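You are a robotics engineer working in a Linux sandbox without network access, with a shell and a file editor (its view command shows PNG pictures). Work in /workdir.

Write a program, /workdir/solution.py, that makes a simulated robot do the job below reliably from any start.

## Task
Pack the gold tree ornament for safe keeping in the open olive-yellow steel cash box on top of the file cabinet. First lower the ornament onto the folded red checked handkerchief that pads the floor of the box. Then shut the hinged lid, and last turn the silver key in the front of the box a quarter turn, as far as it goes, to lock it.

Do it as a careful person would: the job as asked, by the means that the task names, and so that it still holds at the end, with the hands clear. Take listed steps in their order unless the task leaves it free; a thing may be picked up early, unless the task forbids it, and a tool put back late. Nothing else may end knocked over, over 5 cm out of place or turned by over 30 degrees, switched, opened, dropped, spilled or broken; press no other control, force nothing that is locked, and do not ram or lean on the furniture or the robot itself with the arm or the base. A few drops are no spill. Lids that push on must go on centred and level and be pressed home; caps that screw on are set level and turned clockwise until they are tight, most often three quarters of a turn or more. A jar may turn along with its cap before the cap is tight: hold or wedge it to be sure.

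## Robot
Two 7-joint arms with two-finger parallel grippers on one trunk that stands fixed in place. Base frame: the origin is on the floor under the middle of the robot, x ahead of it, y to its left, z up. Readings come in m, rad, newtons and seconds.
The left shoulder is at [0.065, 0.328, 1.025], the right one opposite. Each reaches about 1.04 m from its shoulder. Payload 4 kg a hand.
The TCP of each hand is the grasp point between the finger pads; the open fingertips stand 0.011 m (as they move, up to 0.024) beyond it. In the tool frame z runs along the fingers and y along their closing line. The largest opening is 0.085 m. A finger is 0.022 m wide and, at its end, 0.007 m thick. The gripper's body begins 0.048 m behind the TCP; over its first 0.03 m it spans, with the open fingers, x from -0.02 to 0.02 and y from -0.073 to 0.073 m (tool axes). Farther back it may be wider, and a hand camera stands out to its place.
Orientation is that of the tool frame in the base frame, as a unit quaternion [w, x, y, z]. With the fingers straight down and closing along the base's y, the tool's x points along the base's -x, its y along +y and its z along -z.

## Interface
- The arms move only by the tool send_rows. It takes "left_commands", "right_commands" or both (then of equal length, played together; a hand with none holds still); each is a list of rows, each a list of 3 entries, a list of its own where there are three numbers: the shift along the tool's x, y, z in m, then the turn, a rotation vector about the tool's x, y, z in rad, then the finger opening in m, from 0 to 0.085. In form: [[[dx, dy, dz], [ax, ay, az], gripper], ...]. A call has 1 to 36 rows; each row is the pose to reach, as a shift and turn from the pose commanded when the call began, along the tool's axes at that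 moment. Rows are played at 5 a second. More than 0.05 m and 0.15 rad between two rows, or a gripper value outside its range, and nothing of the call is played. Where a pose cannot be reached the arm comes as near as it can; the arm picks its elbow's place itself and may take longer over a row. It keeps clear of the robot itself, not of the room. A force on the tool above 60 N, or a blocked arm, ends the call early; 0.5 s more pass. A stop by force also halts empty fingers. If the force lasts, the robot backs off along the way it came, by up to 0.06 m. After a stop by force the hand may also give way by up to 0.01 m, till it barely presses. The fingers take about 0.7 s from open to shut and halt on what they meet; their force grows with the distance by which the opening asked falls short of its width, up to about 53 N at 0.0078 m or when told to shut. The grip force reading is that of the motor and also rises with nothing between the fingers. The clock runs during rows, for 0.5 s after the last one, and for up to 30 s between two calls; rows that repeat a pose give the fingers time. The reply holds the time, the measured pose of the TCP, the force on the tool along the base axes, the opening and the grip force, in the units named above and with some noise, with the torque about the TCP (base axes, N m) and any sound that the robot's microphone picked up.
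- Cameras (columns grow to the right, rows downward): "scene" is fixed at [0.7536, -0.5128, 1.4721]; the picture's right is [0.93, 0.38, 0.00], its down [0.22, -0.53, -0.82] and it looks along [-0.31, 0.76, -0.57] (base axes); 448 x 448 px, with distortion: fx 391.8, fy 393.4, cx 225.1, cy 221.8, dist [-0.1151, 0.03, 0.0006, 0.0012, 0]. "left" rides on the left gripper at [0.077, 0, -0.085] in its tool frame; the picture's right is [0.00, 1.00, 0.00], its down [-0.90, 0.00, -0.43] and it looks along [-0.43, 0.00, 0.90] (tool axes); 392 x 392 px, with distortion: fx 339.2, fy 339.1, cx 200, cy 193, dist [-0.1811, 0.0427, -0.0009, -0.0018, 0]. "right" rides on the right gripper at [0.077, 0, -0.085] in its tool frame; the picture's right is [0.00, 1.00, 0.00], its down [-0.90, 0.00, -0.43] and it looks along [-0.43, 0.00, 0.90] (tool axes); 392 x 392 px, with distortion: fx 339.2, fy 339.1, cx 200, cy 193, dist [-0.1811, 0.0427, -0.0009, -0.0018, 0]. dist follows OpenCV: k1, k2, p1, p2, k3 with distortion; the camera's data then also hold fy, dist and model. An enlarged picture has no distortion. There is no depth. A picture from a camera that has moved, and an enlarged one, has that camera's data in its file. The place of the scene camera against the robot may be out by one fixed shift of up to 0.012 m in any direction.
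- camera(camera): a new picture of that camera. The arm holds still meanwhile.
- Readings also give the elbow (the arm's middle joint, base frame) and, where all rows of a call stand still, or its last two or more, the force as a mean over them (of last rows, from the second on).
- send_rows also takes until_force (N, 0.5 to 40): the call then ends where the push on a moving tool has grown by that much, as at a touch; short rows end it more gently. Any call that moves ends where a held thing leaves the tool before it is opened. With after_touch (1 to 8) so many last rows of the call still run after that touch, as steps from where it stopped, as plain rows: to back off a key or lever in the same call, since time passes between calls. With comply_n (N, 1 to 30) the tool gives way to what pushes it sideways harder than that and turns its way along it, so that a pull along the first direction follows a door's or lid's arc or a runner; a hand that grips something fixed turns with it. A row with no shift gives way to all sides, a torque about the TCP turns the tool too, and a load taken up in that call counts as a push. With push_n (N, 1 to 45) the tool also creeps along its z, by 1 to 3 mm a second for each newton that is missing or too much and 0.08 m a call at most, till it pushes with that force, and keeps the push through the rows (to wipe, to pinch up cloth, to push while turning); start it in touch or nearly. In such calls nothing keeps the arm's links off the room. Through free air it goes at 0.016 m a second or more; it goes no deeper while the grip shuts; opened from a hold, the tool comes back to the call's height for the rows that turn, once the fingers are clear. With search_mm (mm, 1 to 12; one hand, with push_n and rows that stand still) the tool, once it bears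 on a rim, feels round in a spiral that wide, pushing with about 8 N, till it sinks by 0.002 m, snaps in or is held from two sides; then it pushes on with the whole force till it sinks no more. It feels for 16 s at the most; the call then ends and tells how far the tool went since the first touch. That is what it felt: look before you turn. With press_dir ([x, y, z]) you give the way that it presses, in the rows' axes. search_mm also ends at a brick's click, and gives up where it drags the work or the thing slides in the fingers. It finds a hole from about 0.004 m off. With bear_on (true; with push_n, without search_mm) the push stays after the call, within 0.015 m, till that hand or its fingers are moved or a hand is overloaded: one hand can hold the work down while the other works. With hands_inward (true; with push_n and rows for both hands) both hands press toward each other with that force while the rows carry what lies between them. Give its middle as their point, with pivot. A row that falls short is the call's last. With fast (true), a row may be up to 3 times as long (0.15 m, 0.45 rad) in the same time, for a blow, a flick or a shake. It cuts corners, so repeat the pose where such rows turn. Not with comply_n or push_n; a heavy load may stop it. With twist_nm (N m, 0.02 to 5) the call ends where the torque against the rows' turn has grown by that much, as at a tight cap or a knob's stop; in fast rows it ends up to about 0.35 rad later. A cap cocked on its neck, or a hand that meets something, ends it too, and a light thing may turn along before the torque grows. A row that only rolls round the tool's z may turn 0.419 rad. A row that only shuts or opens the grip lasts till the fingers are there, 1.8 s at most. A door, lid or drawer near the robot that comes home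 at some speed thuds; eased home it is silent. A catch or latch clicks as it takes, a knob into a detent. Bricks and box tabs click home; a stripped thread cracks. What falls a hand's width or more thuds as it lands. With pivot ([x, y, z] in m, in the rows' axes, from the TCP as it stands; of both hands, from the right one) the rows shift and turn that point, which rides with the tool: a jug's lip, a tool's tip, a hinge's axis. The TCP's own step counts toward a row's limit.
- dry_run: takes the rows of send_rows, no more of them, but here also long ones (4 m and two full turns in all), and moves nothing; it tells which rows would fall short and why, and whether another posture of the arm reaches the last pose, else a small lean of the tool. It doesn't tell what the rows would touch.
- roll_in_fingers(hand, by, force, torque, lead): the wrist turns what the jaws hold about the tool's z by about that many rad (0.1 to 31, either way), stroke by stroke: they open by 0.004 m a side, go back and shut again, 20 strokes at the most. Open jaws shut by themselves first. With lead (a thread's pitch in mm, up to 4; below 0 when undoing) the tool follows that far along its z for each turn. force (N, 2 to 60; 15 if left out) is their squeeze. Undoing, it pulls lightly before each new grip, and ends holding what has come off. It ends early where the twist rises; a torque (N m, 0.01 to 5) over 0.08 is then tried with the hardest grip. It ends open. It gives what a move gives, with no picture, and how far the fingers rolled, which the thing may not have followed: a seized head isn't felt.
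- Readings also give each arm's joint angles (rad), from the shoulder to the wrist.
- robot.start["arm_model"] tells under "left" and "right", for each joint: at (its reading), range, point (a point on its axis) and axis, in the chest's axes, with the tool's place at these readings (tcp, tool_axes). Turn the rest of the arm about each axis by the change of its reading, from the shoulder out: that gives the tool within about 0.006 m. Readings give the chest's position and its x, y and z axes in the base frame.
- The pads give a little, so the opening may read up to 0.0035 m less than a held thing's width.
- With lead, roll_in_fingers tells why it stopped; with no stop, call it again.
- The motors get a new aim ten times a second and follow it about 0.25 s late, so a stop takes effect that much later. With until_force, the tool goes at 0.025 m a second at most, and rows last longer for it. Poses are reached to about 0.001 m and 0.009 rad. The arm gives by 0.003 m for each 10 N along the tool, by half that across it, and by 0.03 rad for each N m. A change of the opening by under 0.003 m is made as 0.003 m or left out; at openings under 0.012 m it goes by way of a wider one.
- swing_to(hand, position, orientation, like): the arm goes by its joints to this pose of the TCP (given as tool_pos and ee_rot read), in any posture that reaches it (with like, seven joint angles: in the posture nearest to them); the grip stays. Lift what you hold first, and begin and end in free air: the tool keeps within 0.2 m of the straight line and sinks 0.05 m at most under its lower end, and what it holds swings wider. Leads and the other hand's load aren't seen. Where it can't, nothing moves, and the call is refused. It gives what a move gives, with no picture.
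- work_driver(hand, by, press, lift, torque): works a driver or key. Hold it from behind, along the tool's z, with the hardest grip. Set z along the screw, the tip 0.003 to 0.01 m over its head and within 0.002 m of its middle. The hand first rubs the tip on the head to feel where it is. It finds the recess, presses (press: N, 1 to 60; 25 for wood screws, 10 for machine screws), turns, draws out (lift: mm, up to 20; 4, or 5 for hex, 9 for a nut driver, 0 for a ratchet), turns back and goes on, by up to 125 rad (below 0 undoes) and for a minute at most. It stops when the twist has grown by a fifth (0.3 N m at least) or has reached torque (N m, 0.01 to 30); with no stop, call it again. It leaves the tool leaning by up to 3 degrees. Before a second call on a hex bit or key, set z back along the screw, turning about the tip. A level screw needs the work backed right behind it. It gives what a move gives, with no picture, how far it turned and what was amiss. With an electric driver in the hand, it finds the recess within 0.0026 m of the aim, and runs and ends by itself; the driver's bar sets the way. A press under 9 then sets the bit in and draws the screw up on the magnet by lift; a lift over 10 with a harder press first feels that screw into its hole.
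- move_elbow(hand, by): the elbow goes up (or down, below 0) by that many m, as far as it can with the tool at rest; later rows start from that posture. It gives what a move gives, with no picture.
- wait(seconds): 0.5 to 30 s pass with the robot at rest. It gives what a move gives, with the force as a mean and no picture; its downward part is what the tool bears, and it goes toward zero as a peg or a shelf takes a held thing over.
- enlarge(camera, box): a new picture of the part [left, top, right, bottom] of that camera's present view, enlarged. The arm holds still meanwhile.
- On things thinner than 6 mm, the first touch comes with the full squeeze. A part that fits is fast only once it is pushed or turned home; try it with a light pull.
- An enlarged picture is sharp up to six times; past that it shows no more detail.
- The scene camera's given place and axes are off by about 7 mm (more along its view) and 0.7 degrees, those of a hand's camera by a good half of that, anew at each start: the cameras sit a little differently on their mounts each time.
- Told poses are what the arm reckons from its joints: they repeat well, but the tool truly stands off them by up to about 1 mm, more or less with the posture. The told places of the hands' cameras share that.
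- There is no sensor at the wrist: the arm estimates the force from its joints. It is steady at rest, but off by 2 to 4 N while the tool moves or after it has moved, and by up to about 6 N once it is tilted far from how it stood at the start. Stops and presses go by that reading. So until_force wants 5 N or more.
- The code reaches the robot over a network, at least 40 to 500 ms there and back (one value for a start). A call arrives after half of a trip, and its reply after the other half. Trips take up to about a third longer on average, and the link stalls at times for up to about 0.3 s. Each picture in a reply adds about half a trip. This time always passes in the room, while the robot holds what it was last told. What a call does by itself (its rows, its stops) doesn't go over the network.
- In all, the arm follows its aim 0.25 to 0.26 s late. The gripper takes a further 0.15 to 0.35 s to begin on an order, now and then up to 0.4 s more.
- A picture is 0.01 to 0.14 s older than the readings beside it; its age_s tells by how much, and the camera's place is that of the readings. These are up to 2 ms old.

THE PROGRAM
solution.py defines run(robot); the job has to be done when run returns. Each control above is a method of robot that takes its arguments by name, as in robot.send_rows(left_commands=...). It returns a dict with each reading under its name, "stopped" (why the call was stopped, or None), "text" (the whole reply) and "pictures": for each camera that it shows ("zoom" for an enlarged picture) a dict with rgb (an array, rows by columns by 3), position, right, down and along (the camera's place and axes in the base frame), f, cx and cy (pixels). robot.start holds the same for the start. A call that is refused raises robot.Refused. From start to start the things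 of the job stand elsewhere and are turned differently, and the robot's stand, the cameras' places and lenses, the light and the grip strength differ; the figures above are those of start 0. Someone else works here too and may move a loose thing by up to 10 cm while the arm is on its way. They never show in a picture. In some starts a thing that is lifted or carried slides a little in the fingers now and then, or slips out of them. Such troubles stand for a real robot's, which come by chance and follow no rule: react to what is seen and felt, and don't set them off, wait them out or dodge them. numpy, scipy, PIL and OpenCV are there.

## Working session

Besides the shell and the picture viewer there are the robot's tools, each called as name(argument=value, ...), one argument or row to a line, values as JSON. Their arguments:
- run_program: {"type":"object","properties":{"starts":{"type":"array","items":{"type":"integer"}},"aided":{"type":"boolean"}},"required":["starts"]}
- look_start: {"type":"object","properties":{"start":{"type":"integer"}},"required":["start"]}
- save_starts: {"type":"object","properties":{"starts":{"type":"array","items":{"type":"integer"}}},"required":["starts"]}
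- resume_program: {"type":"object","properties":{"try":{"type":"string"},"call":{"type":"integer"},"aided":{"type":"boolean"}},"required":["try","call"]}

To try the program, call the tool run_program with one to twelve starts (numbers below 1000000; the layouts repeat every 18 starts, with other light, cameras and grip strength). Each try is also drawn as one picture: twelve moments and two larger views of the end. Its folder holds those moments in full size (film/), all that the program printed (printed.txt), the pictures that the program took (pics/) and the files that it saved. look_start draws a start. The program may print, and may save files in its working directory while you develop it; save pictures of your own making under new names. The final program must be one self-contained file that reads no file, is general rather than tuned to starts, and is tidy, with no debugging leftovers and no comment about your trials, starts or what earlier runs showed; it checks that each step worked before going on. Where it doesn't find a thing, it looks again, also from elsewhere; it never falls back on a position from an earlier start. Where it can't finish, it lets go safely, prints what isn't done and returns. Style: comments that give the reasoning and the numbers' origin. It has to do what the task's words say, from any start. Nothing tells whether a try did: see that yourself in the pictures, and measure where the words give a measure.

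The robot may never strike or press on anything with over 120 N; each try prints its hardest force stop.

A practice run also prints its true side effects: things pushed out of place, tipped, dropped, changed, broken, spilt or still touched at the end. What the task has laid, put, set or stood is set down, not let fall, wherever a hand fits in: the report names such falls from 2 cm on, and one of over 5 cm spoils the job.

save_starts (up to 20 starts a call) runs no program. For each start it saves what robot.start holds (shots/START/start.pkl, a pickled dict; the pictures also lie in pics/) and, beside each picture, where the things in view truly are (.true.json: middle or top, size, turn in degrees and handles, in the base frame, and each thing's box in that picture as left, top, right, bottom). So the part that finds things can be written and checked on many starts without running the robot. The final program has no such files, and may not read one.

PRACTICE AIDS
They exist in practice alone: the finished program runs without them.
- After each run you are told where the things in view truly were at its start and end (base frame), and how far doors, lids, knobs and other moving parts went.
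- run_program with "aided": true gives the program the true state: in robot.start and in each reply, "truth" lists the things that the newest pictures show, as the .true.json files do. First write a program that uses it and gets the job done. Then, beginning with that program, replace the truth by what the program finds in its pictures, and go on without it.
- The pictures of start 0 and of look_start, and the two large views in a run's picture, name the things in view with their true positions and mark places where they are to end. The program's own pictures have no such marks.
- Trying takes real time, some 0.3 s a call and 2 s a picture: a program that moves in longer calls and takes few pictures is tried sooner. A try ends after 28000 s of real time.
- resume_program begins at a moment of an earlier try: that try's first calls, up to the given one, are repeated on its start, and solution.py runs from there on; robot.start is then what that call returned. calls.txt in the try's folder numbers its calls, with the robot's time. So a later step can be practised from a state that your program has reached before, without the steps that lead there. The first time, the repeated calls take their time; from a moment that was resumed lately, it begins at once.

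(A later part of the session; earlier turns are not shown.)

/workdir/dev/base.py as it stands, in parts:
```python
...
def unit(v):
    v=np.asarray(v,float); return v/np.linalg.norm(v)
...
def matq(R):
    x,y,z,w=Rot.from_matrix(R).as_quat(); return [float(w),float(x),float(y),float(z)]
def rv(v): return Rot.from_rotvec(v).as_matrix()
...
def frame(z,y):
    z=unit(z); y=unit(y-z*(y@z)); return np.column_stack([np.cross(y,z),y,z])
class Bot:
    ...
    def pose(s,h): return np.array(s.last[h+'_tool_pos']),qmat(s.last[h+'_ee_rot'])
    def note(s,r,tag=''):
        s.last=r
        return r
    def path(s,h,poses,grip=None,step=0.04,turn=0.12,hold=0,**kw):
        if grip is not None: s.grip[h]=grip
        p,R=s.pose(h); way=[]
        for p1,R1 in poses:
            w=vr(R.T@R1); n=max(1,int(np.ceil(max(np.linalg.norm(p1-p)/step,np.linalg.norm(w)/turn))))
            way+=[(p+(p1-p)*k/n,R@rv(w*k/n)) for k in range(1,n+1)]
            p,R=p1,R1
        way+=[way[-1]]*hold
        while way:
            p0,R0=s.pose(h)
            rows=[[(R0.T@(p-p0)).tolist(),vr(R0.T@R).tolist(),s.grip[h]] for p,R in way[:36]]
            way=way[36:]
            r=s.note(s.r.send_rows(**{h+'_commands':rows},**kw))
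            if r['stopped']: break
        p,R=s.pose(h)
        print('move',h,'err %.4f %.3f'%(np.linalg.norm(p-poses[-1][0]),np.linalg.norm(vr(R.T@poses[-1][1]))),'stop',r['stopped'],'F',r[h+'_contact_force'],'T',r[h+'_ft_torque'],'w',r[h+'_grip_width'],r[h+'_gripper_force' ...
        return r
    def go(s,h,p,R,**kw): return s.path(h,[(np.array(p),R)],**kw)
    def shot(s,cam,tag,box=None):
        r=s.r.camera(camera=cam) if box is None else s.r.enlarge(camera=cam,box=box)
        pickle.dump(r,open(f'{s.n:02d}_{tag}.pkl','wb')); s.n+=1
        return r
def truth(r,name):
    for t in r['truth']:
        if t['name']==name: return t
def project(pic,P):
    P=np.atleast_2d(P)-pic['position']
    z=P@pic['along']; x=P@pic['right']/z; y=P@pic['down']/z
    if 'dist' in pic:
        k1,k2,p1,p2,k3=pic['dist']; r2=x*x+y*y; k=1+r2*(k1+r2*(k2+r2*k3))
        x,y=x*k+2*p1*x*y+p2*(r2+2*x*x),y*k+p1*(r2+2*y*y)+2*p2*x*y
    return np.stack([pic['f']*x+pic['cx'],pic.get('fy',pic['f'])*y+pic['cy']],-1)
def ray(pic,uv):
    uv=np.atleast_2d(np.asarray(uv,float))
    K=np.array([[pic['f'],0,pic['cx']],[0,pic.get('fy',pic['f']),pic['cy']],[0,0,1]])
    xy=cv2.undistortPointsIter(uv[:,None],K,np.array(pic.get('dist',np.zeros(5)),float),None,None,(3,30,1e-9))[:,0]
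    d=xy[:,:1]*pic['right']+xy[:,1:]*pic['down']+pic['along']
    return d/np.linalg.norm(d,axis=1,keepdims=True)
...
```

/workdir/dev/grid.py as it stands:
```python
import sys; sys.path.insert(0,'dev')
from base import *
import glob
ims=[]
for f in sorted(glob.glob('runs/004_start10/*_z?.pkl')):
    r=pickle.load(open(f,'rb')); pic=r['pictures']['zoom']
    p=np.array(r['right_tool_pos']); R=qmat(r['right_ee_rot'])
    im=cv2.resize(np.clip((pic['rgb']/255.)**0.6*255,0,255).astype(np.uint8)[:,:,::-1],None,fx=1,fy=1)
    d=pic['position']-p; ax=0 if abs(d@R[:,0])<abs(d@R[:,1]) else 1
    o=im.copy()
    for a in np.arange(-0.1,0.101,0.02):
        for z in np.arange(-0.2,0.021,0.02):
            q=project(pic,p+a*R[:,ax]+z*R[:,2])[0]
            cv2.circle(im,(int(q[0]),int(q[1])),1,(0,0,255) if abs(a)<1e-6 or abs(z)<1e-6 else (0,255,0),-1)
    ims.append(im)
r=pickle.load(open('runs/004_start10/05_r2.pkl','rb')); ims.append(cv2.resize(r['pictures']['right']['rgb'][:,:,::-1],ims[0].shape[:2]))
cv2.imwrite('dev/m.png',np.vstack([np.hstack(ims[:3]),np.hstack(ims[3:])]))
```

View /workdir/dev/m.png

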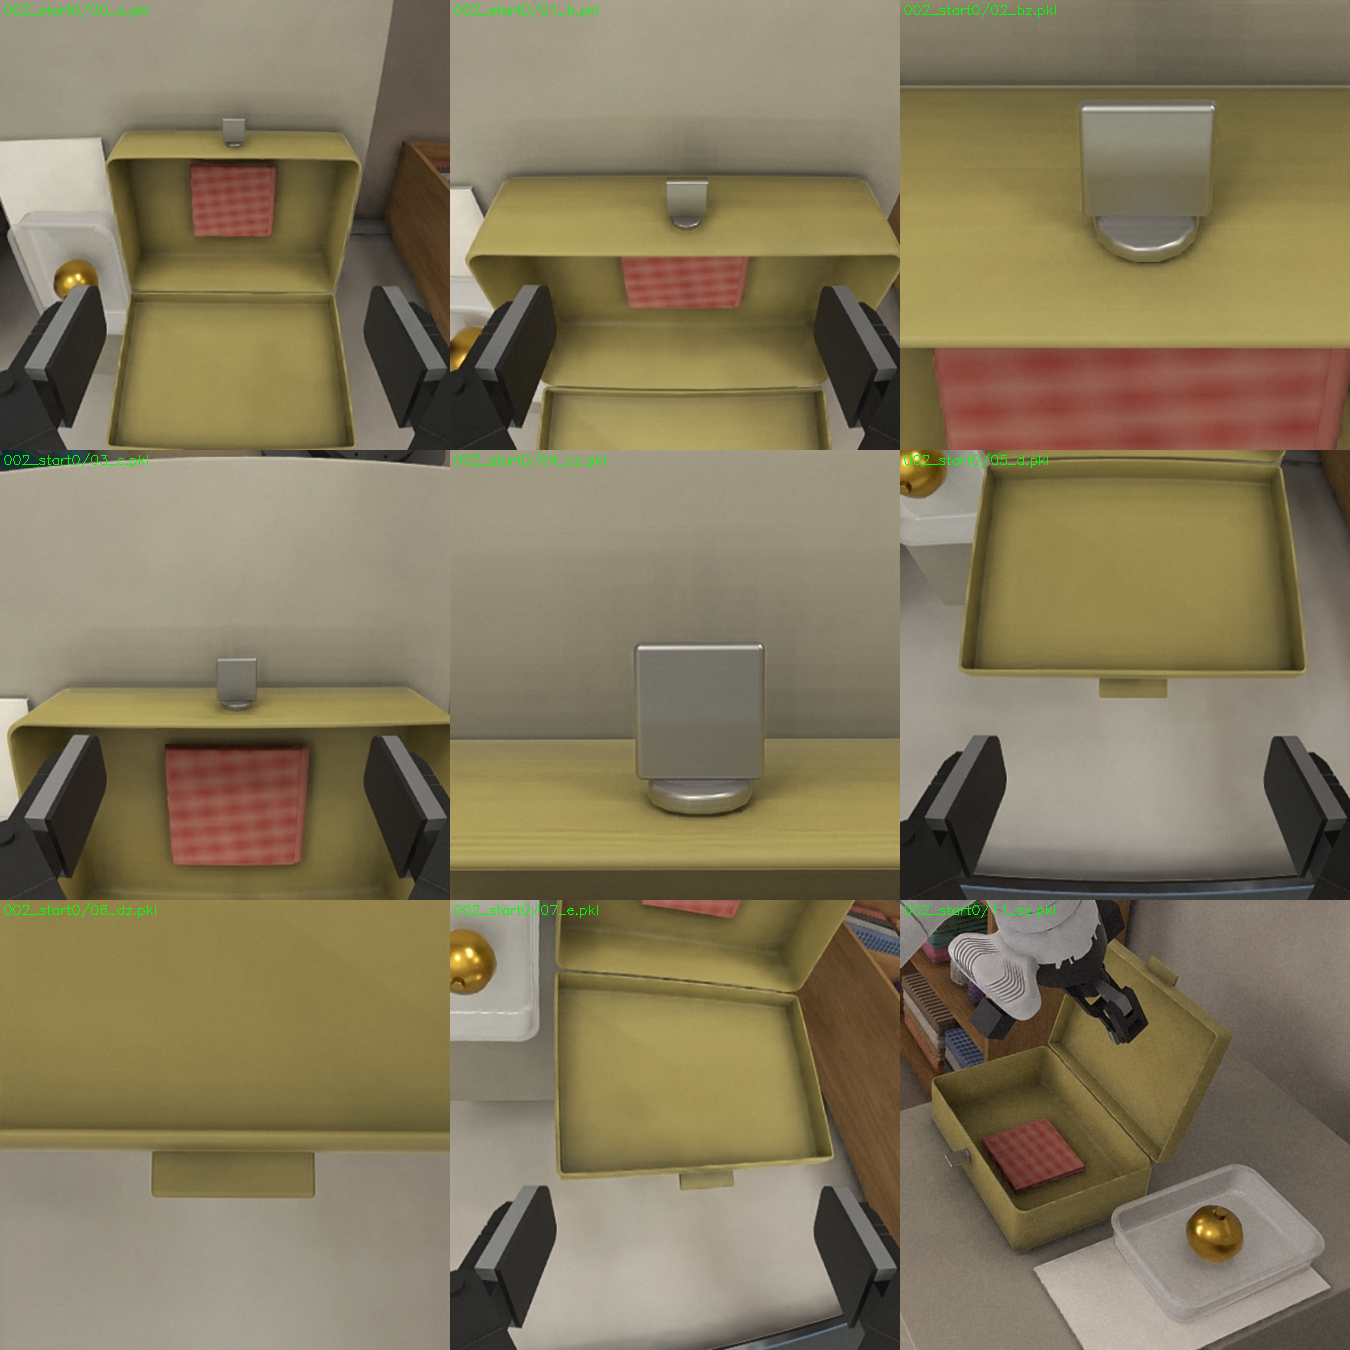

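```bash
cd /workdir; sed -i "s/    p=np.array(r\['right_tool_pos'\]); R=qmat(r\['right_ee_rot'\])/    p=np.array([0.5,-0.12,0.95]); d=pic['position']-p; d[2]=0; d=unit(d); R=frame([0,0,-1],np.cross(Z,d) if len(ims)<3 else d)/" dev/grid.py; python3 dev/grid.py && echo ok; python3 -c "
import pickle
r=pickle.load(open('runs/004_start10/05_r2.pkl','rb')); print(r.keys(), r['text'])"
```

```text
ok
dict_keys(['stopped', 'text', 'taken', 'truth', 'pictures']) taken
```

View /workdir/dev/m.png

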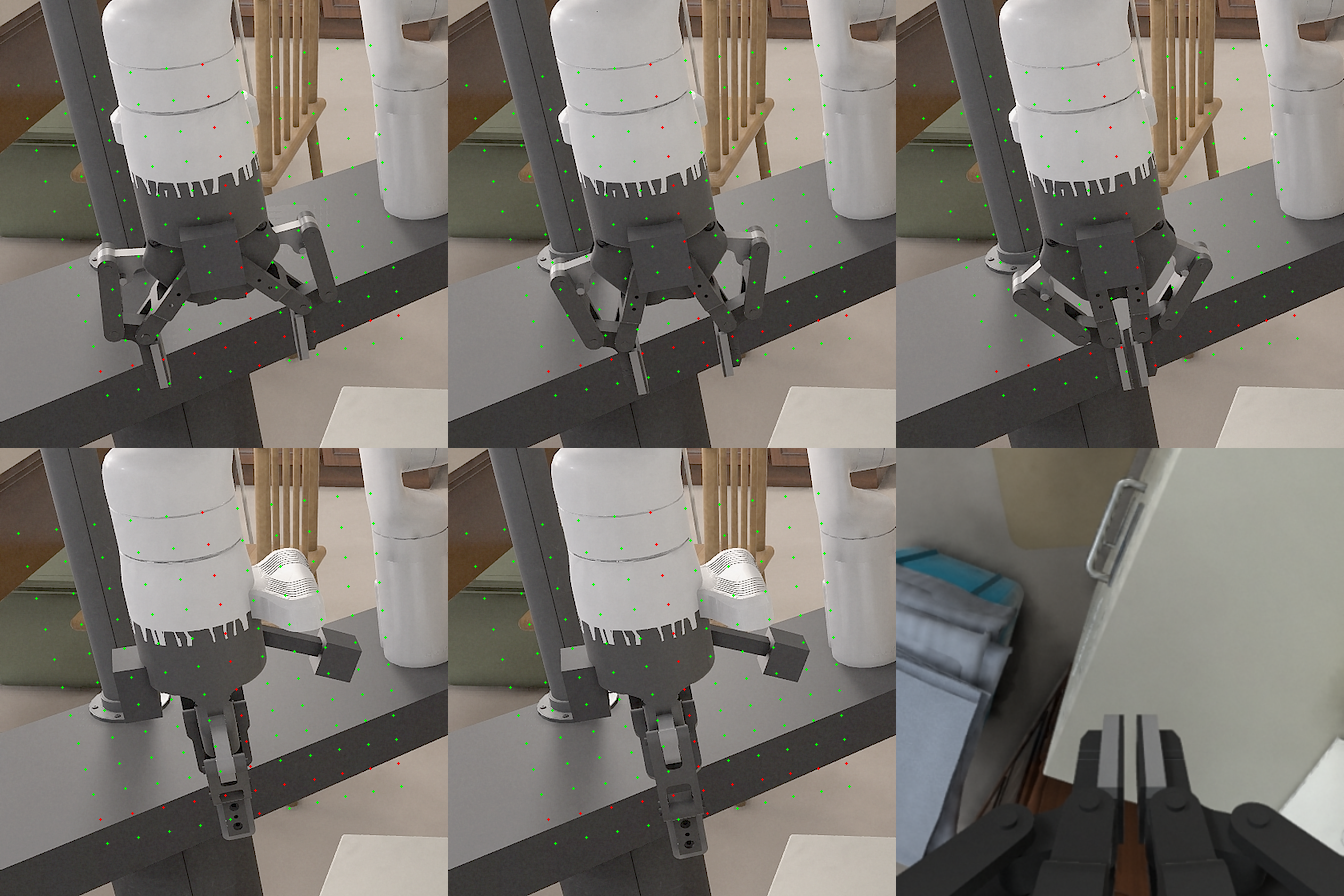

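```bash
cd /workdir; cat > dev/ortho.py <<'E'
import sys; sys.path.insert(0,'dev')
from base import *
import json
u=unit([1,1,0]); v=np.cross(Z,u)
def ortho(pic,z):
    a,l=np.meshgrid(np.linspace(1.3,0,260),np.linspace(0.5,-0.9,280),indexing='ij')
    P=a[...,None]*u+l[...,None]*v+z*Z
    P=P.reshape(-1,3); d=P-pic['position']
    q=project(pic,P); bad=(d@pic['along'])<0.7*np.linalg.norm(d,axis=1); q[bad]=-5
    im=cv2.remap(pic['rgb'],q.reshape(260,280,2).astype(np.float32),None,cv2.INTER_LINEAR)
    for k in range(0,260,20): im[k,::4]=(0,255,0)
    for k in range(0,280,20): im[::4,k]=(0,255,0)
    return im[:,:,::-1]
rows=[]
for i in [0,2,7,11]:
    s=pickle.load(open(f'shots/{i}/start.pkl','rb'))
    rows.append(np.hstack([ortho(s['pictures']['scene'],0.733),ortho(s['pictures']['left'],0.733),ortho(s['pictures']['left'],0.0),ortho(s['pictures']['scene'],0.0)]))
cv2.imwrite('dev/m.png',np.vstack(rows))
# TV lower-left corner, triangulated over starts
def tri(obs):
    A=np.zeros((3,3)); b=np.zeros(3)
    for pic,uv in obs:
        d=ray(pic,uv)[0]; M=np.eye(3)-np.outer(d,d); A+=M; b+=M@pic['position']
    return np.linalg.solve(A,b)
sc=lambda i: pickle.load(open(f'shots/{i}/start.pkl','rb'))['pictures']['scene']
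p=tri([(sc(0),(328,69)),(sc(1),(835-448,69)),(sc(4),(830-448,484-448)),(sc(7),(780-448,971-896)),(sc(10),(849-448,73)),(sc(15),(421,967-896))])
print('TV corner',p,p@u,p@v)
E
python3 dev/ortho.py && echo ok
```

```text
TV corner [0.57927793 0.71587837 1.17684168] 0.9158137984992537 0.09659109933597942
ok
```

View /workdir/dev/m.png

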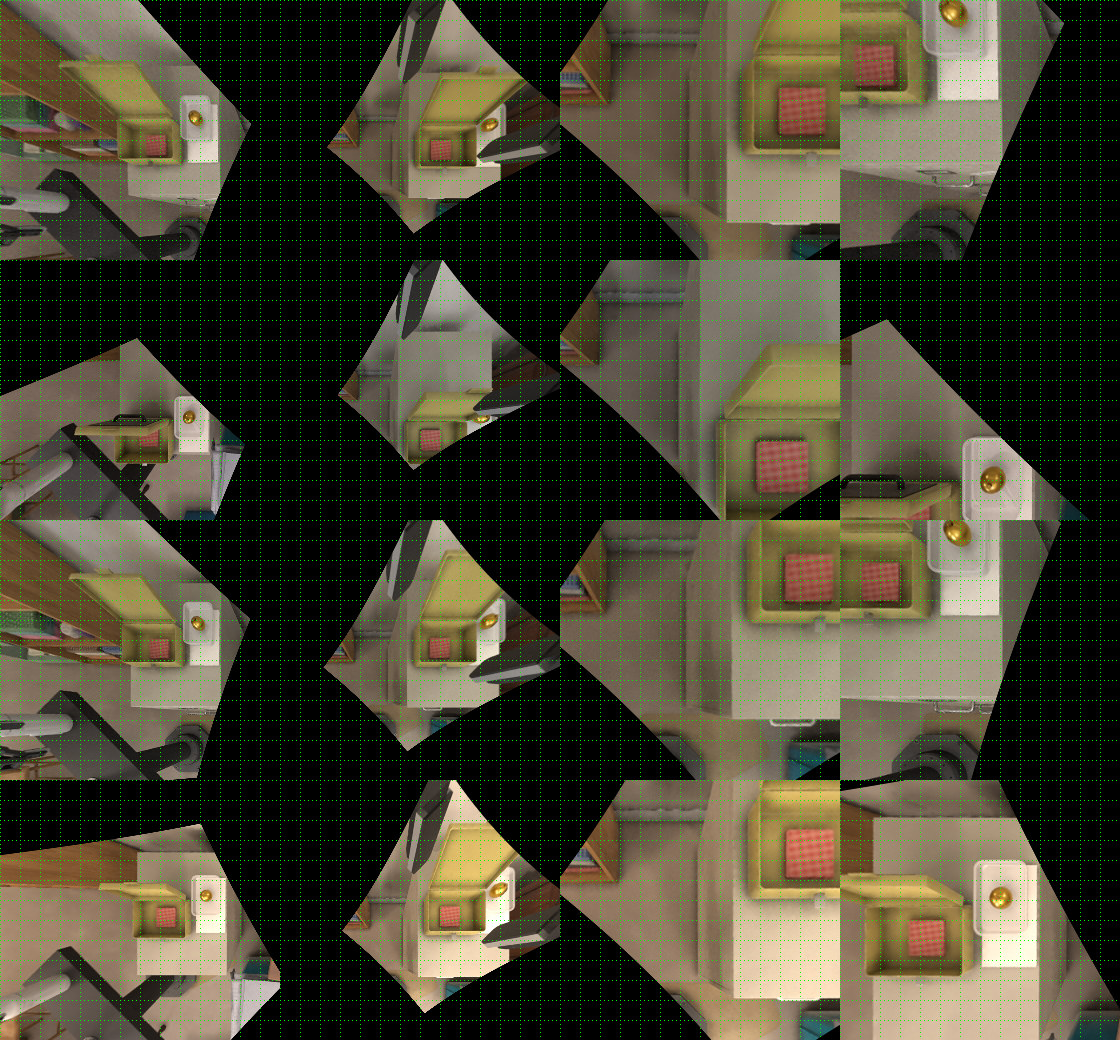

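```bash
cd /workdir; cat > dev/kin.py <<'E'
from base import *
import json
class Arm:
    def __init__(s,start,h):
        m=start['arm_model'][h]; C=np.array(start['chest axes']).T; c=np.array(start['chest position'])
        s.q0=np.array(m['at']); s.lim=np.array(m['range'])
        s.pt=np.array(m['point'])@C.T+c; s.ax=np.array([unit(a) for a in m['axis']])@C.T
        s.p0=C@m['tcp']+c; s.R0=Rot.from_matrix(C@np.array(m['tool_axes']).T).as_matrix()
        s.K=np.array([[[0,-a[2],a[1]],[a[2],0,-a[0]],[-a[1],a[0],0]] for a in s.ax]); s.K2=s.K@s.K
    def fk(s,q):
        d=q-s.q0; Rs=np.eye(3)+np.sin(d)[:,None,None]*s.K+(1-np.cos(d))[:,None,None]*s.K2
        R=np.eye(3); t=np.zeros(3); P=np.empty((7,3)); A=np.empty((7,3))
        for i in range(7):
            P[i]=R@s.pt[i]+t; A[i]=R@s.ax[i]; R=R@Rs[i]; t=P[i]-R@s.pt[i]
        return R@s.p0+t,R@s.R0,P,A
    def ik(s,p,R,q,n=30):
        q=q.copy()
        for _ in range(n):
            p1,R1,P,A=s.fk(q); e=np.r_[p-p1,0.3*cv2.Rodrigues(R@R1.T)[0].ravel()]
            if np.linalg.norm(e)<3e-4: return q,True
            J=np.vstack([np.cross(A,p1-P).T,0.3*A.T])
            m=np.minimum(q-s.lim[:,0],s.lim[:,1]-q); w=np.clip(m/0.3,0.05,1)
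            dq=w*(J.T@np.linalg.solve((J*w)@J.T+1e-4*np.eye(6),e))
            q=np.clip(q+dq*min(1,0.3/np.abs(dq).max()),s.lim[:,0],s.lim[:,1])
        return q,False
def lean(az,tilt):
    a,t=np.radians([az,tilt]); return frame([np.sin(t)*np.cos(a),np.sin(t)*np.sin(a),-np.cos(t)],np.array([np.sin(a),-np.cos(a),0]))
def things(i):
    T={}
    for cam in ['scene','left','right']:
        for t in json.load(open(f'shots/{i}/pics/000_{cam}.true.json'))['things']: T.setdefault(t['name'],t)
    return T
def start(i): return pickle.load(open(f'shots/{i}/start.pkl','rb'))
u=unit([1,1,0]); v=np.cross(Z,u); B=np.column_stack([u,v,Z])
E
cat > dev/t1.py <<'E'
import sys; sys.path.insert(0,'dev')
from kin import *
D={}
for i in range(18):
    T=things(i); c=np.array(T['folded handkerchief']['centre']); c[2]=0.733
    for n,p in [('orn',T['tree ornament']['centre']),('tab',T['cash box lid']['handles'][0]),('hinge',T['cash box lid']['pivot']),('keyc',T['cash box key']['centre']),('keyh',T['cash box key']['handles'][0]),('keyp',T['cash box key']['pivot'])]:
        D.setdefault(n,[]).append((np.array(p)-c)@B)
for n,a in D.items(): print(n,np.mean(a,0).round(4),np.std(a,0).round(4))
def marg(a,q): return np.minimum(q-a.lim[:,0],a.lim[:,1]-q)
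for i in [5,9,2,0,11,7]:
    s=start(i); T=things(i); c=np.array(T['folded handkerchief']['centre']); c[2]=0.733
    for h in ['left','right']:
        a=Arm(s,h); qs=a.q0.copy(); qs[6]=0
        out=[]
        for name,p,az,t in [('tabO',T['cash box lid']['handles'][0],45,55),('tabC',c+B@[-0.1,0,0.09],45,55),('tabC30',c+B@[-0.1,0,0.09],45,30),('key',c+B@[-0.115,0,0.045],45,45),('key+',c+B@[-0.115,0,0.045],80,60),('key-',c+B@[-0.115,0,0.045],10,60),('orn',T['tree ornament']['centre'],20 if h=='left' else 30,40)]:
            q,ok=a.ik(np.array(p),lean(az,t),qs,200); m=marg(a,q)
            out.append(f"{name} {'ok' if ok else 'NO'} j{m[:6].argmin()+1} {m[:6].min():.2f}")
        print(i,h,' | '.join(out))
E
python3 dev/t1.py
```

```text
orn [ 0.11  -0.21   0.037] [0.0005 0.0004 0.    ]
tab [0.1595 0.     0.247 ] [0.0005 0.0004 0.    ]
hinge [0.0901 0.     0.07  ] [0.0005 0.0004 0.    ]
keyc [-0.1013 -0.      0.045 ] [0.0005 0.0004 0.    ]
keyh [-0.1089  0.      0.045 ] [0.0002 0.0002 0.    ]
keyp [-0.0901  0.      0.045 ] [0.0005 0.0004 0.    ]
5 left tabO ok j6 0.63 | tabC ok j6 0.45 | tabC30 ok j4 0.72 | key ok j6 0.67 | key+ ok j6 0.18 | key- NO j6 0.00 | orn ok j4 1.10
5 right tabO ok j4 0.87 | tabC NO j4 0.00 | tabC30 ok j4 0.28 | key ok j4 0.01 | key+ ok j4 0.12 | key- ok j4 0.27 | orn ok j4 0.91
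9 left tabO ok j4 0.86 | tabC ok j6 0.75 | tabC30 ok j4 0.87 | key ok j4 0.95 | key+ ok j6 0.22 | key- ok j4 0.50 | orn ok j2 1.06
9 right tabO ok j4 0.93 | tabC NO j4 0.00 | tabC30 ok j4 0.32 | key ok j4 0.05 | key+ ok j4 0.28 | key- ok j4 0.22 | orn ok j4 1.02
2 left tabO ok j4 0.67 | tabC ok j4 0.80 | tabC30 ok j4 0.67 | key ok j4 0.76 | key+ ok j6 0.44 | key- NO j6 0.00 | orn ok j2 1.04
2 right tabO ok j4 0.94 | tabC ok j4 0.01 | tabC30 ok j4 0.34 | key ok j4 0.07 | key+ ok j4 0.21 | key- ok j4 0.32 | orn ok j4 0.98
0 left tabO ok j1 0.00 | tabC ok j4 0.80 | tabC30 NO j1 0.00 | key ok j4 0.79 | key+ ok j6 0.52 | key- ok j4 0.30 | orn NO j1 0.00
0 right tabO ok j4 0.90 | tabC ok j4 0.46 | tabC30 ok j4 0.82 | key ok j4 0.53 | key+ ok j4 0.70 | key- ok j4 0.61 | orn ok j4 0.76
11 left tabO ok j1 0.00 | tabC NO j1 0.00 | tabC30 NO j1 0.00 | key NO j1 0.00 | key+ NO j1 0.00 | key- NO j1 0.00 | orn NO j1 0.00
11 right tabO ok j4 0.36 | tabC ok j4 0.69 | tabC30 ok j4 1.08 | key ok j4 0.76 | key+ ok j2 0.78 | key- ok j4 0.77 | orn NO j4 0.00
7 left tabO ok j2 1.09 | tabC ok j4 0.77 | tabC30 ok j4 0.84 | key ok j4 0.78 | key+ ok j6 0.68 | key- ok j4 0.29 | orn ok j2 0.76
7 right tabO NO j4 0.00 | tabC ok j4 0.82 | tabC30 ok j4 1.24 | key ok j4 0.90 | key+ ok j2 0.76 | key- ok j2 0.81 | orn NO j4 0.00
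```

```bash
cd /workdir; python3 -c "
import sys; sys.path.insert(0,'dev')
from kin import *
for i in range(18):
    s=start(i); print(i,np.round(s['left_joint angles'],2),np.round(s['left_elbow'],2),np.round(s['right_joint angles'],2),np.round(s['right_elbow'],2))
s=start(0)
for h in ['left','right']:
    a=Arm(s,h); p,R,P,A=a.fk(np.zeros(7)); print(p.round(3),R.round(2),P.round(4),A.round(2),sep='\n')
"
```

```text
0 [ 2.01 -0.47  1.14  1.4   0.45  1.91  2.39] [0.15 0.49 1.4 ] [ 0.6   0.16 -0.06  1.35  0.01  1.63  2.48] [ 0.12 -0.3   1.44]
1 [ 1.53 -0.22  0.84  1.4   0.18  1.89  2.48] [0.06 0.42 1.44] [ 0.4   0.4  -0.28  1.21  0.11  1.54  2.48] [ 0.21 -0.27  1.41]
2 [ 0.66  0.15  0.81  1.46 -0.11  1.57 -3.  ] [0.12 0.29 1.44] [ 0.41  0.4  -0.29  1.21  0.11  1.55  2.47] [ 0.21 -0.27  1.41]
3 [ 1.91 -0.34  1.29  1.54  0.33  1.69  2.55] [0.11 0.45 1.42] [ 0.33  0.37 -0.34  1.18  0.12  1.62  2.49] [ 0.2  -0.29  1.42]
4 [ 1.92 -0.54  1.28  1.45  0.54  1.82  2.61] [0.14 0.53 1.39] [ 0.78  0.31  0.    1.22 -0.    1.61  2.37] [ 0.16 -0.24  1.43]
5 [-0.54  0.18 -1.    1.47  0.16  1.57  2.69] [0.12 0.37 1.44] [ 0.66  0.2  -0.02  1.35  0.    1.6   2.46] [ 0.13 -0.28  1.44]
6 [ 2.25 -0.35  1.57  1.54  0.35  1.6   2.46] [0.16 0.43 1.42] [ 0.7   0.25 -0.01  1.1   0.    1.8   2.43] [ 0.14 -0.27  1.43]
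7 [ 1.4  -0.22  1.03  1.51  0.19  1.74  2.8 ] [0.05 0.42 1.44] [ 0.78  0.32  0.    1.23 -0.    1.59  2.36] [ 0.16 -0.24  1.42]
8 [ 2.04 -0.62  1.36  1.6   0.61  1.66  2.48] [0.18 0.54 1.37] [ 0.64  0.2  -0.04  1.17  0.01  1.78  2.46] [ 0.13 -0.28  1.44]
9 [ 0.56  0.05  0.02  1.38 -0.    1.71  2.59] [0.08 0.32 1.45] [-0.12  0.27 -0.72  1.34  0.18  1.59  2.56] [ 0.17 -0.35  1.43]
10 [ 0.18  0.03 -0.03  1.38  0.    1.73  2.94] [0.07 0.33 1.44] [ 0.68  0.22 -0.03  1.31  0.01  1.62  2.44] [ 0.13 -0.28  1.44]
11 [ 2.26 -0.31  1.58  1.38  0.32  1.74  2.53] [0.15 0.42 1.43] [ 0.64  0.21 -0.04  1.16  0.01  1.77  2.46] [ 0.13 -0.28  1.44]
12 [ 2.2  -0.33  1.54  1.5   0.33  1.64  2.5 ] [0.15 0.43 1.42] [ 0.54  0.12 -0.08  1.33  0.01  1.69  2.52] [ 0.11 -0.31  1.44]
13 [-0.98  0.35 -1.62  1.55  0.36  1.61  2.51] [0.13 0.45 1.42] [ 0.13  0.34 -0.54  1.26  0.17  1.59  2.5 ] [ 0.2  -0.32  1.42]
14 [ 0.6  -0.05  0.14  1.4   0.01  1.79  2.68] [0.04 0.35 1.44] [ 0.7   0.24 -0.03  1.31  0.    1.6   2.42] [ 0.14 -0.27  1.43]
15 [ 1.95 -0.31  1.37  1.56  0.3   1.64  2.57] [0.11 0.44 1.43] [ 0.59  0.15 -0.05  1.26  0.01  1.74  2.51] [ 0.11 -0.3   1.44]
16 [-0.49  0.15 -0.9   1.49  0.12  1.55  2.74] [0.11 0.36 1.44] [ 0.21  0.37 -0.49  1.29  0.17  1.52  2.47] [ 0.21 -0.31  1.42]
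17 [ 1.53 -0.13  0.92  1.38  0.1   1.84  2.56] [0.07 0.38 1.44] [-0.16  0.31 -0.8   1.43  0.22  1.5   2.51] [ 0.18 -0.36  1.43]
[0.06  0.329 2.07 ]
[[-1.  0.  0.]
 [-0. -1. -0.]
 [ 0. -0.  1.]]
[[0.0598 0.3301 0.8967]
 [0.0598 0.3355 1.0251]
 [0.0598 0.3419 1.2354]
 [0.0598 0.3355 1.4459]
 [0.0599 0.3291 1.6542]
 [0.0599 0.329  1.7602]
 [0.0599 0.3288 1.9276]]
[[ 0.  0. -1.]
 [ 0.  1.  0.]
 [ 0. -0.  1.]
 [-0.  1. -0.]
 [ 0. -0.  1.]
 [-0.  1. -0.]
 [ 0. -0.  1.]]
[ 0.06  -0.329  2.07 ]
[[-1.  0.  0.]
 [-0. -1. -0.]
 [ 0. -0.  1.]]
[[ 0.0598 -0.3299  0.8967]
 [ 0.0598 -0.3352  1.0251]
 [ 0.0598 -0.3416  1.2355]
 [ 0.0598 -0.3353  1.4458]
 [ 0.0599 -0.329   1.6543]
 [ 0.0598 -0.3287  1.7602]
 [ 0.0599 -0.3285  1.9276]]
[[ 0.  0.  1.]
 [-0.  1.  0.]
 [-0.  0. -1.]
 [ 0.  1.  0.]
 [-0.  0. -1.]
 [-0.  1.  0.]
 [-0.  0. -1.]]
```

```bash
cd /workdir; cat > dev/t2.py <<'E'
import sys; sys.path.insert(0,'dev')
from kin import *
pts={'lid':[0.135,0,0.155],'floor':[0.03,0.085,0.004],'hanky':[0.0,0.0,0.013],'orn':[0.11,-0.21,0.037],'cab':[0.0,0.14,0.0],'paper':[-0.04,-0.21,0.004]}
for i in range(18):
    s=start(i); T=things(i); c=np.array(T['folded handkerchief']['centre']); c[2]=0.733
    for cam in ['scene','left']:
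        pic=s['pictures'][cam]; o=[]
        for n,p in pts.items():
            x,y=project(pic,c+B@p)[0].astype(int)
            if not(5<x<387 and 5<y<387): o.append(' '*22); continue
            m=np.median(pic['rgb'][y-4:y+5,x-4:x+5].reshape(-1,3),0)+1
            o.append('%5s %3d %5.2f %5.2f '%(n,m[1],np.log(m[0]/m[1]),np.log(m[1]/m[2])))
        if i%2==0 or cam=='left': print('%2d'%i,cam[0],'|'.join(o))
E
python3 dev/t2.py
```

```text
 0 s   lid 145  0.12  0.52 |floor  96  0.16  0.56 |hanky  74  0.60  0.16 |  orn 110  0.30  0.99 |  cab  68  0.19  0.61 |paper 216  0.05  0.07 
 0 l   lid 146  0.15  0.61 |floor 105  0.17  0.56 |hanky  82  0.61  0.22 |  orn 101  0.35  1.25 |  cab 101  0.12  0.22 |paper 129  0.07  0.09 
 1 l   lid 158  0.09  0.45 |floor 112  0.13  0.44 |hanky  95  0.53  0.10 |  orn 131  0.24  1.00 |  cab 110  0.06  0.10 |paper 232  0.02  0.00 
 2 s   lid  86  0.17  0.43 |floor 121  0.15  0.47 |hanky  77  0.62  0.15 |                      |  cab  91  0.20  0.62 |paper 212  0.08  0.06 
 2 l   lid 152  0.09  0.51 |floor 112  0.09  0.39 |hanky  96  0.49  0.11 |  orn  95  0.12  0.55 |  cab 100  0.05  0.11 |                      
 3 l   lid 148  0.12  0.51 |floor 111  0.12  0.46 |hanky  85  0.58  0.13 |  orn 166  0.21  0.78 |  cab 103  0.09  0.13 |paper  45  0.09  0.14 
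 4 s   lid 183  0.09  0.56 |floor 138  0.11  0.57 |hanky 109  0.54  0.18 |  orn 123  0.26  1.05 |  cab  99  0.11  0.61 |paper 256  0.00  0.04 
 4 l   lid 204  0.12  0.56 |floor 151  0.12  0.51 |hanky 114  0.58  0.17 |  orn  67  0.11  0.23 |  cab 137  0.09  0.19 |paper 256 -0.00  0.00 
 5 l   lid 128  0.12  0.62 |floor 105  0.13  0.50 |hanky  79  0.61  0.20 |  orn 132  0.25  0.97 |  cab  94  0.09  0.23 |paper 199  0.05  0.09 
 6 s   lid 163  0.06  0.50 |floor 107  0.07  0.50 |hanky  91  0.51  0.10 |  orn 107  0.24  0.98 |  cab 100  0.10  0.58 |paper 223  0.00  0.04 
 6 l   lid 148  0.07  0.51 |floor 113  0.07  0.42 |hanky  89  0.51  0.12 |  orn 141  0.20  1.02 |  cab 102  0.03  0.13 |paper 219  0.01  0.04 
 7 l   lid 157  0.12  0.57 |floor 109  0.14  0.55 |hanky  86  0.60  0.19 |  orn 167  0.22  0.88 |  cab  99  0.11  0.21 |paper 223  0.05  0.10 
 8 s   lid 148  0.07  0.51 |floor  94  0.09  0.54 |hanky  78  0.53  0.17 |  orn 162  0.19  0.96 |  cab 102  0.09  0.62 |paper 214  0.00  0.06 
 8 l   lid 157  0.06  0.50 |floor 114  0.09  0.46 |hanky  93  0.50  0.15 |  orn  40  0.02  0.11 |  cab  84  0.05  0.18 |                      
 9 l   lid 200  0.10  0.49 |floor 143  0.09  0.46 |hanky 116  0.52  0.14 |  orn 182  0.21  0.93 |  cab 115  0.06  0.15 |paper 256  0.00  0.01 
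10 s   lid 144  0.12  0.48 |floor  76  0.12  0.55 |hanky  71  0.59  0.14 |  orn  97  0.30  1.02 |  cab  69  0.12  0.62 |paper 183  0.05  0.06 
10 l   lid 151  0.07  0.50 |floor  99  0.07  0.45 |hanky  80  0.53  0.11 |  orn 123  0.25  1.03 |  cab 106  0.05  0.13 |paper  43  0.05  0.12 
11 l   lid 193  0.17  0.58 |floor 143  0.18  0.57 |hanky 110  0.62  0.20 |  orn 208  0.17  0.88 |  cab 131  0.14  0.24 |paper 256  0.00  0.02 
12 s   lid 164  0.15  0.55 |floor 118  0.16  0.57 |hanky  90  0.62  0.16 |  orn 204  0.17  0.69 |  cab  92  0.19  0.63 |paper 231  0.06  0.07 
12 l   lid 175  0.14  0.54 |floor 137  0.14  0.51 |hanky 107  0.55  0.16 |  orn 126  0.32  1.17 |  cab 114  0.11  0.18 |paper  52  0.09  0.17 
13 l   lid 164  0.14  0.57 |floor 124  0.16  0.53 |hanky  97  0.58  0.18 |  orn 126  0.31  1.15 |  cab 103  0.11  0.23 |paper  46  0.12  0.17 
14 s   lid 196  0.13  0.47 |floor 127  0.17  0.54 |hanky 103  0.60  0.15 |  orn 218  0.16  0.68 |  cab 115  0.17  0.62 |paper 256  0.00  0.00 
14 l   lid 169  0.11  0.53 |floor 129  0.13  0.52 |hanky  94  0.58  0.17 |  orn 145  0.27  0.97 |  cab 108  0.10  0.18 |paper 236  0.03  0.04 
15 l   lid 141  0.17  0.62 |floor 106  0.18  0.55 |hanky  91  0.58  0.21 |  orn  98  0.36  1.37 |  cab  96  0.15  0.22 |paper 210  0.07  0.11 
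16 s   lid 135  0.13  0.52 |floor  88  0.17  0.63 |hanky  76  0.63  0.19 |  orn 103  0.30  1.11 |  cab  67  0.16  0.71 |                      
16 l   lid 163  0.09  0.53 |floor 119  0.10  0.46 |hanky 106  0.50  0.15 |  orn 109  0.29  1.14 |  cab 104  0.07  0.17 |paper 255  0.00  0.06 
17 l   lid 151  0.09  0.55 |floor 134  0.09  0.49 |hanky 107  0.52  0.14 |  orn 131  0.24  1.05 |  cab 101  0.07  0.16 |paper 146  0.01  0.04 
```

```bash
cd /workdir; cat > dev/fit0.py <<'E'
import sys; sys.path.insert(0,'dev')
from kin import *
from scipy.optimize import least_squares
from scipy.ndimage import map_coordinates, gaussian_filter1d
names='hu hv H rc lu lv hl lg t0 t1 tv tl be le'.split()
dims0=np.array([0.09,0.125,0.07,0.008,0.09,0.125,0.025,0.0005,0.019,0.023,0.025,0.198,0.002,0.002])
def ring(hu,hv,r,z):
    a=np.radians(np.arange(4)[:,None]*90+np.linspace(0,90,5))
    su=np.array([1,-1,-1,1])[:,None]; sv=np.array([1,1,-1,-1])[:,None]
    return np.stack([su*(hu-r)+r*np.cos(a),sv*(hv-r)+r*np.sin(a),0*a+z],-1).reshape(-1,3)
def parts(x,d):
    hu,hv,H,rc,lu,lv,hl,lg,t0,t1,tv,tl,be,le=d
    body=np.vstack([ring(hu-be,hv-be,rc-be,0),ring(hu,hv,rc,be),ring(hu,hv,rc,H)])
    lid=np.vstack([ring(lu,lv,rc,lg),ring(lu,lv,rc,hl-le),ring(lu-le,lv-le,rc-le,hl)])-[0.09,0,0]
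    tab=np.array([[-a,b,c] for a in(0.178,tl) for b in(-tv,tv) for c in(t0,t1)])
    Rl=rv([0,x[4],0]); R=rv([0,0,x[3]])
    return [p@R.T+x[:3] for p in(body,lid@Rl.T+[0.09,0,0.07],tab@Rl.T+[0.09,0,0.07])]
def fixed(pic,m):
    C=np.column_stack([pic['right'],pic['down'],pic['along']]); C2=C@rv(m[3:])
    return dict(pic,position=pic['position']+C@m[:3],right=C2[:,0],down=C2[:,1],along=C2[:,2])
def olive(pic):
    if 'ol' not in pic:
        f=cv2.GaussianBlur(pic['rgb'].astype(np.float32),(0,0),0.7)
        pic['ol']=(1.6*f[...,1]-0.6*f[...,0]-f[...,2])/(f[...,1]+8); pic['br']=f[...,1]
    return pic['ol']
def match(pic0,m,x,d,reach):
    ol=olive(pic0); pic=fixed(pic0,m); PP=parts(x,d); C=np.column_stack([pic['right'],pic['down'],pic['along']])
    flat=[((lambda c:c[:,:2]/c[:,2:])((p-pic['position'])@C)*pic['f']).astype(np.float32) for p in PP]
    hulls=[cv2.convexHull(f,returnPoints=False)[:,0] for f in flat]
    off=np.cumsum([0]+[len(p) for p in PP]); A=np.vstack(PP); I=[]
    for k,h in enumerate(hulls):
        for a,b in zip(h,np.roll(h,-1)):
            L=np.linalg.norm(flat[k][a]-flat[k][b]); n=int(L/4+0.7)
            for t in (np.arange(n)+.5)/max(n,1):
                c=((1-t)*PP[k][a]+t*PP[k][b]-pic['position'])@C; q=c[:2]/c[2]
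                if q@q>0.9 or c[2]<0.03: continue
                q=q*pic['f']
                if all(cv2.pointPolygonTest(flat[j][hulls[j]],(float(q[0]),float(q[1])),True)<-3 for j in range(3) if j!=k): I.append((off[k]+a,off[k]+b,t))
    if not I: return None
    I=np.array(I); ia,ib,t=I[:,0].astype(int),I[:,1].astype(int),I[:,2:]
    q=project(pic,A[ia]*(1-t)+A[ib]*t); tg=project(pic,A[ia]*(1-t-.01)+A[ib]*(t+.01))-q
    n=np.stack([tg[:,1],-tg[:,0]],1); n/=np.linalg.norm(n,axis=1,keepdims=True)
    s=np.arange(-reach-3,reach+3.01,0.5); G=q[:,None]+s[None,:,None]*n[:,None]
    pr=map_coordinates(ol,[G[...,1],G[...,0]],order=1,cval=np.nan); br=map_coordinates(pic0['br'],[G[...,1],G[...,0]],order=1)
    g=np.nan_to_num(-gaussian_filter1d(pr,2,axis=1,order=1),nan=-1); k=g[:,6:-6].argmax(1)+6; r=np.arange(len(k))
    a,b,c=g[r,k-1],g[r,k],g[r,k+1]; sub=np.clip(0.5*(a-c)/(a-2*b+c-1e-9),-1,1)
    ok=(pr[r,k-6]>0.22)&(pr[r,k-6]-pr[r,k+6]>0.12)&(b>=a)&(b>=c)&(a>-1)&(c>-1)&(br[r,k+6]>45)
    hit=q+(s[k]+0.5*sub)[:,None]*n
    return ia[ok],ib[ok],t[ok],hit[ok],n[ok]
def resid(pic,m,A,M):
    ia,ib,t,hit,n=M
    return np.sum((project(fixed(pic,m),A[ia]*(1-t)+A[ib]*t)-hit)*n,1)
def load(f): return list(pickle.load(open(f,'rb'))['pictures'].values())[0]
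if __name__=='__main__':
    import glob
    pics=[load(f) for f in sorted(glob.glob('runs/002_start0/0*.pkl')) if 'z.pkl' not in f]+[start(0)['pictures']['right']]
    x0=np.array([0.5927,0.1822,0.733,np.pi/4,np.radians(105)])
    w=np.r_[x0,np.zeros(6),0,0,dims0]
    def sh(p,w): return dict(p,cx=p['cx']+w[11],cy=p['cy']+w[12])
    for p in pics: olive(p)
    for reach in [10,6,3,3,3]:
        Ms=[match(sh(p,w),w[5:11],w[:5],w[13:],reach) for p in pics]
        def F(w):
            A=np.vstack(parts(w[:5],w[13:]))
            return np.concatenate([resid(sh(p,w),w[5:11],A,M) for p,M in zip(pics,Ms) if M]+[w[5:8]/0.003,w[8:11]/0.005,w[11:13]*10,(w[13:]-dims0)/0.002,(w[13:16]-dims0[:3])/0.00005])
        w=least_squares(F,w,loss='soft_l1',f_scale=0.5,x_scale='jac').x
        A=np.vstack(parts(w[:5],w[13:])); print(reach,[(len(M[0]),np.round(np.median(np.abs(resid(sh(p,w),w[5:11],A,M))),2).item()) for p,M in zip(pics,Ms) if M])
    print((w[:5]-x0).round(4),w[5:13].round(4)); print(dict(zip(names,w[13:].round(4).tolist())))
    np.save('dev/m002.npy',w[5:11])
    ims=[]
    for p,M in zip(pics,Ms):
        im=cv2.resize(p['rgb'][:,:,::-1],None,fx=1,fy=1)
        if M:
            for h,r in zip(M[3],resid(p,w[5:11],A,M)): cv2.circle(im,(int(h[0]+.5),int(h[1]+.5)),1,(0,255,0) if abs(r)<0.5 else (0,0,255) if r>0 else (255,0,0),-1)
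        ims.append(im)
    cv2.imwrite('dev/m.png',np.vstack([np.hstack(ims[:3]),np.hstack(ims[3:5]+ims[6:7])]))
E
python3 dev/fit0.py
```

```text
10 [(205, 0.42), (178, 0.29), (106, 0.34), (190, 0.26), (204, 0.29), (221, 0.37), (59, 0.23)]
6 [(198, 0.41), (177, 0.34), (105, 0.34), (194, 0.26), (202, 0.27), (217, 0.39), (56, 0.22)]
3 [(197, 0.43), (180, 0.34), (106, 0.34), (198, 0.28), (200, 0.3), (215, 0.4), (56, 0.2)]
3 [(199, 0.42), (177, 0.35), (106, 0.33), (195, 0.27), (203, 0.3), (215, 0.39), (56, 0.22)]
3 [(197, 0.42), (178, 0.35), (106, 0.34), (196, 0.27), (202, 0.3), (213, 0.38), (56, 0.22)]
[ 0.0001  0.0008 -0.0005 -0.0015 -0.003 ] [-0.001  -0.0003 -0.0036 -0.0037 -0.0064 -0.0029  0.0077  0.0481]
{'hu': 0.09, 'hv': 0.125, 'H': 0.07, 'rc': 0.0111, 'lu': 0.0916, 'lv': 0.1257, 'hl': 0.0197, 'lg': 0.0024, 't0': 0.0214, 't1': 0.0227, 'tv': 0.025, 'tl': 0.1946, 'be': 0.0051, 'le': 0.0073}
```

View /workdir/dev/m.png

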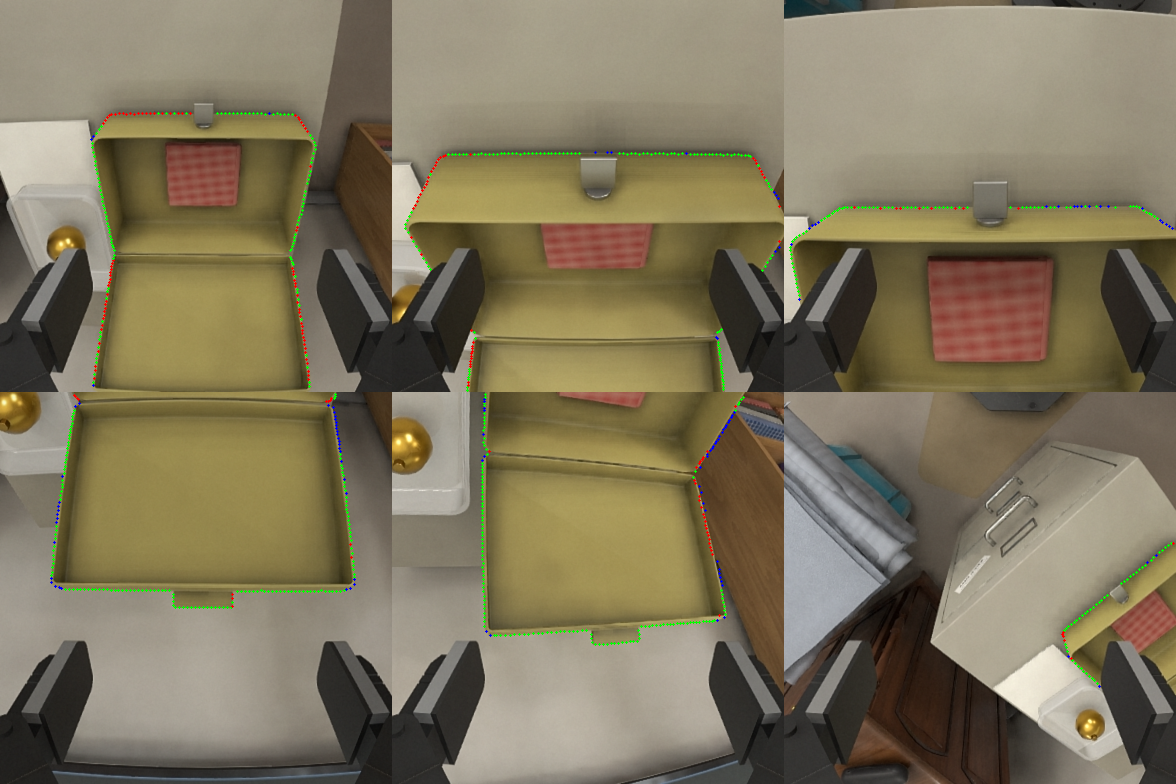

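```bash
cd /workdir; sed -i "s/if not l.startswith(('left_','right_','clock','chest'))/if not l.startswith(('left_','right_','clock','chest')) and 'allow a turn' not in l/" dev/base.py; (cat dev/base.py; sed -e '/^from base/d' dev/kin.py) > dev/lib.py; cat dev/lib.py > solution.py; cat >> solution.py <<'E'
def run(robot):
    b=Bot(robot); h='right'
    c=np.array(truth(robot.start,'folded handkerchief')['centre']); c[2]=0.733
    def P(*a): return c+B@np.array(a)
    def state():
        r=b.shot('scene','s'); print('   ',[(t['name'],t.get('now',t['centre'])) for t in r['truth']])
    b.go('left',[0.25,0.5,1.25],b.pose('left')[1])
    a=Arm(robot.start,h); qs=a.q0.copy(); qs[6]=0
    p,R=P(-0.1,0,0.36),lean(45,40); q,ok=a.ik(p,R,qs,100)
    b.note(robot.swing_to(hand=h,position=p.tolist(),orientation=matq(R),like=q.tolist()))
    def lidpose(phi,back=0.0):
        f=np.radians(phi); e=-np.cos(f)*u+np.sin(f)*Z; n=np.sin(f)*u+np.cos(f)*Z
        R=lean(45,45); z=R[:,2]
        G=P(0.09,0,0.07)+e*(0.183+0.008*abs(z@e)+0.011*abs(R[:,0]@e))+0.021*n
        return G-z*(0.012+back),R
    b.go(h,*lidpose(105,0.06),grip=0.075); b.shot(h,'pre')
    b.go(h,*lidpose(105),step=0.01); b.shot(h,'at')
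    last=105
    for phi in [85,60,35,12,0]:
        b.go(h,*lidpose(last),grip=0.048,hold=6)
        for mid in np.linspace(last,phi,4)[1:]:
            b.path(h,[lidpose(f) for f in np.linspace(last,mid,5)[1:]],hold=2); last=mid
        state()
        b.go(h,*lidpose(phi),grip=0.07,hold=8); state(); b.shot(h,'lid')
        r=b.shot('scene','s')
        if abs(truth(r,'cash box lid')['now']-phi)>3: break
    p,R=b.pose(h); b.go(h,p-0.06*R[:,2],R)
    def keypose(psi,back=0):
        R=rv(-u*np.radians(psi))@lean(45,38)
        return P(-0.108,0,0.045)-R[:,2]*(0.016+back),R
    b.go(h,*keypose(0,0.07),grip=0.045); b.shot(h,'key')
    b.go(h,*keypose(0),step=0.01); b.shot(h,'key')
    b.go(h,*keypose(0),grip=0.0,hold=6)
    for s in range(0,45,15):
        b.path(h,[keypose(f) for f in np.linspace(s,s+15,5)[1:]],hold=2); state()
    b.shot(h,'key')
    b.go(h,*keypose(45),grip=0.045,hold=6); state()
    b.go(h,*keypose(45,0.04)); b.path(h,[keypose(f,0.04) for f in np.linspace(45,-45,10)],grip=0.025); b.shot(h,'key')
    b.go(h,*keypose(-45),step=0.01)
    b.go(h,*keypose(-45),grip=0.0,hold=6); state()
    for s,t in [(-45,-30),(-30,-15),(-15,-5),(-5,0),(0,3),(3,6)]:
        b.path(h,[keypose(f) for f in np.linspace(s,t,5)[1:]],hold=2); state()
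    b.go(h,*keypose(0),grip=0.03,hold=6); b.go(h,*keypose(0,0.08)); b.shot(h,'key'); state()
E
```

```text
(no output)
```

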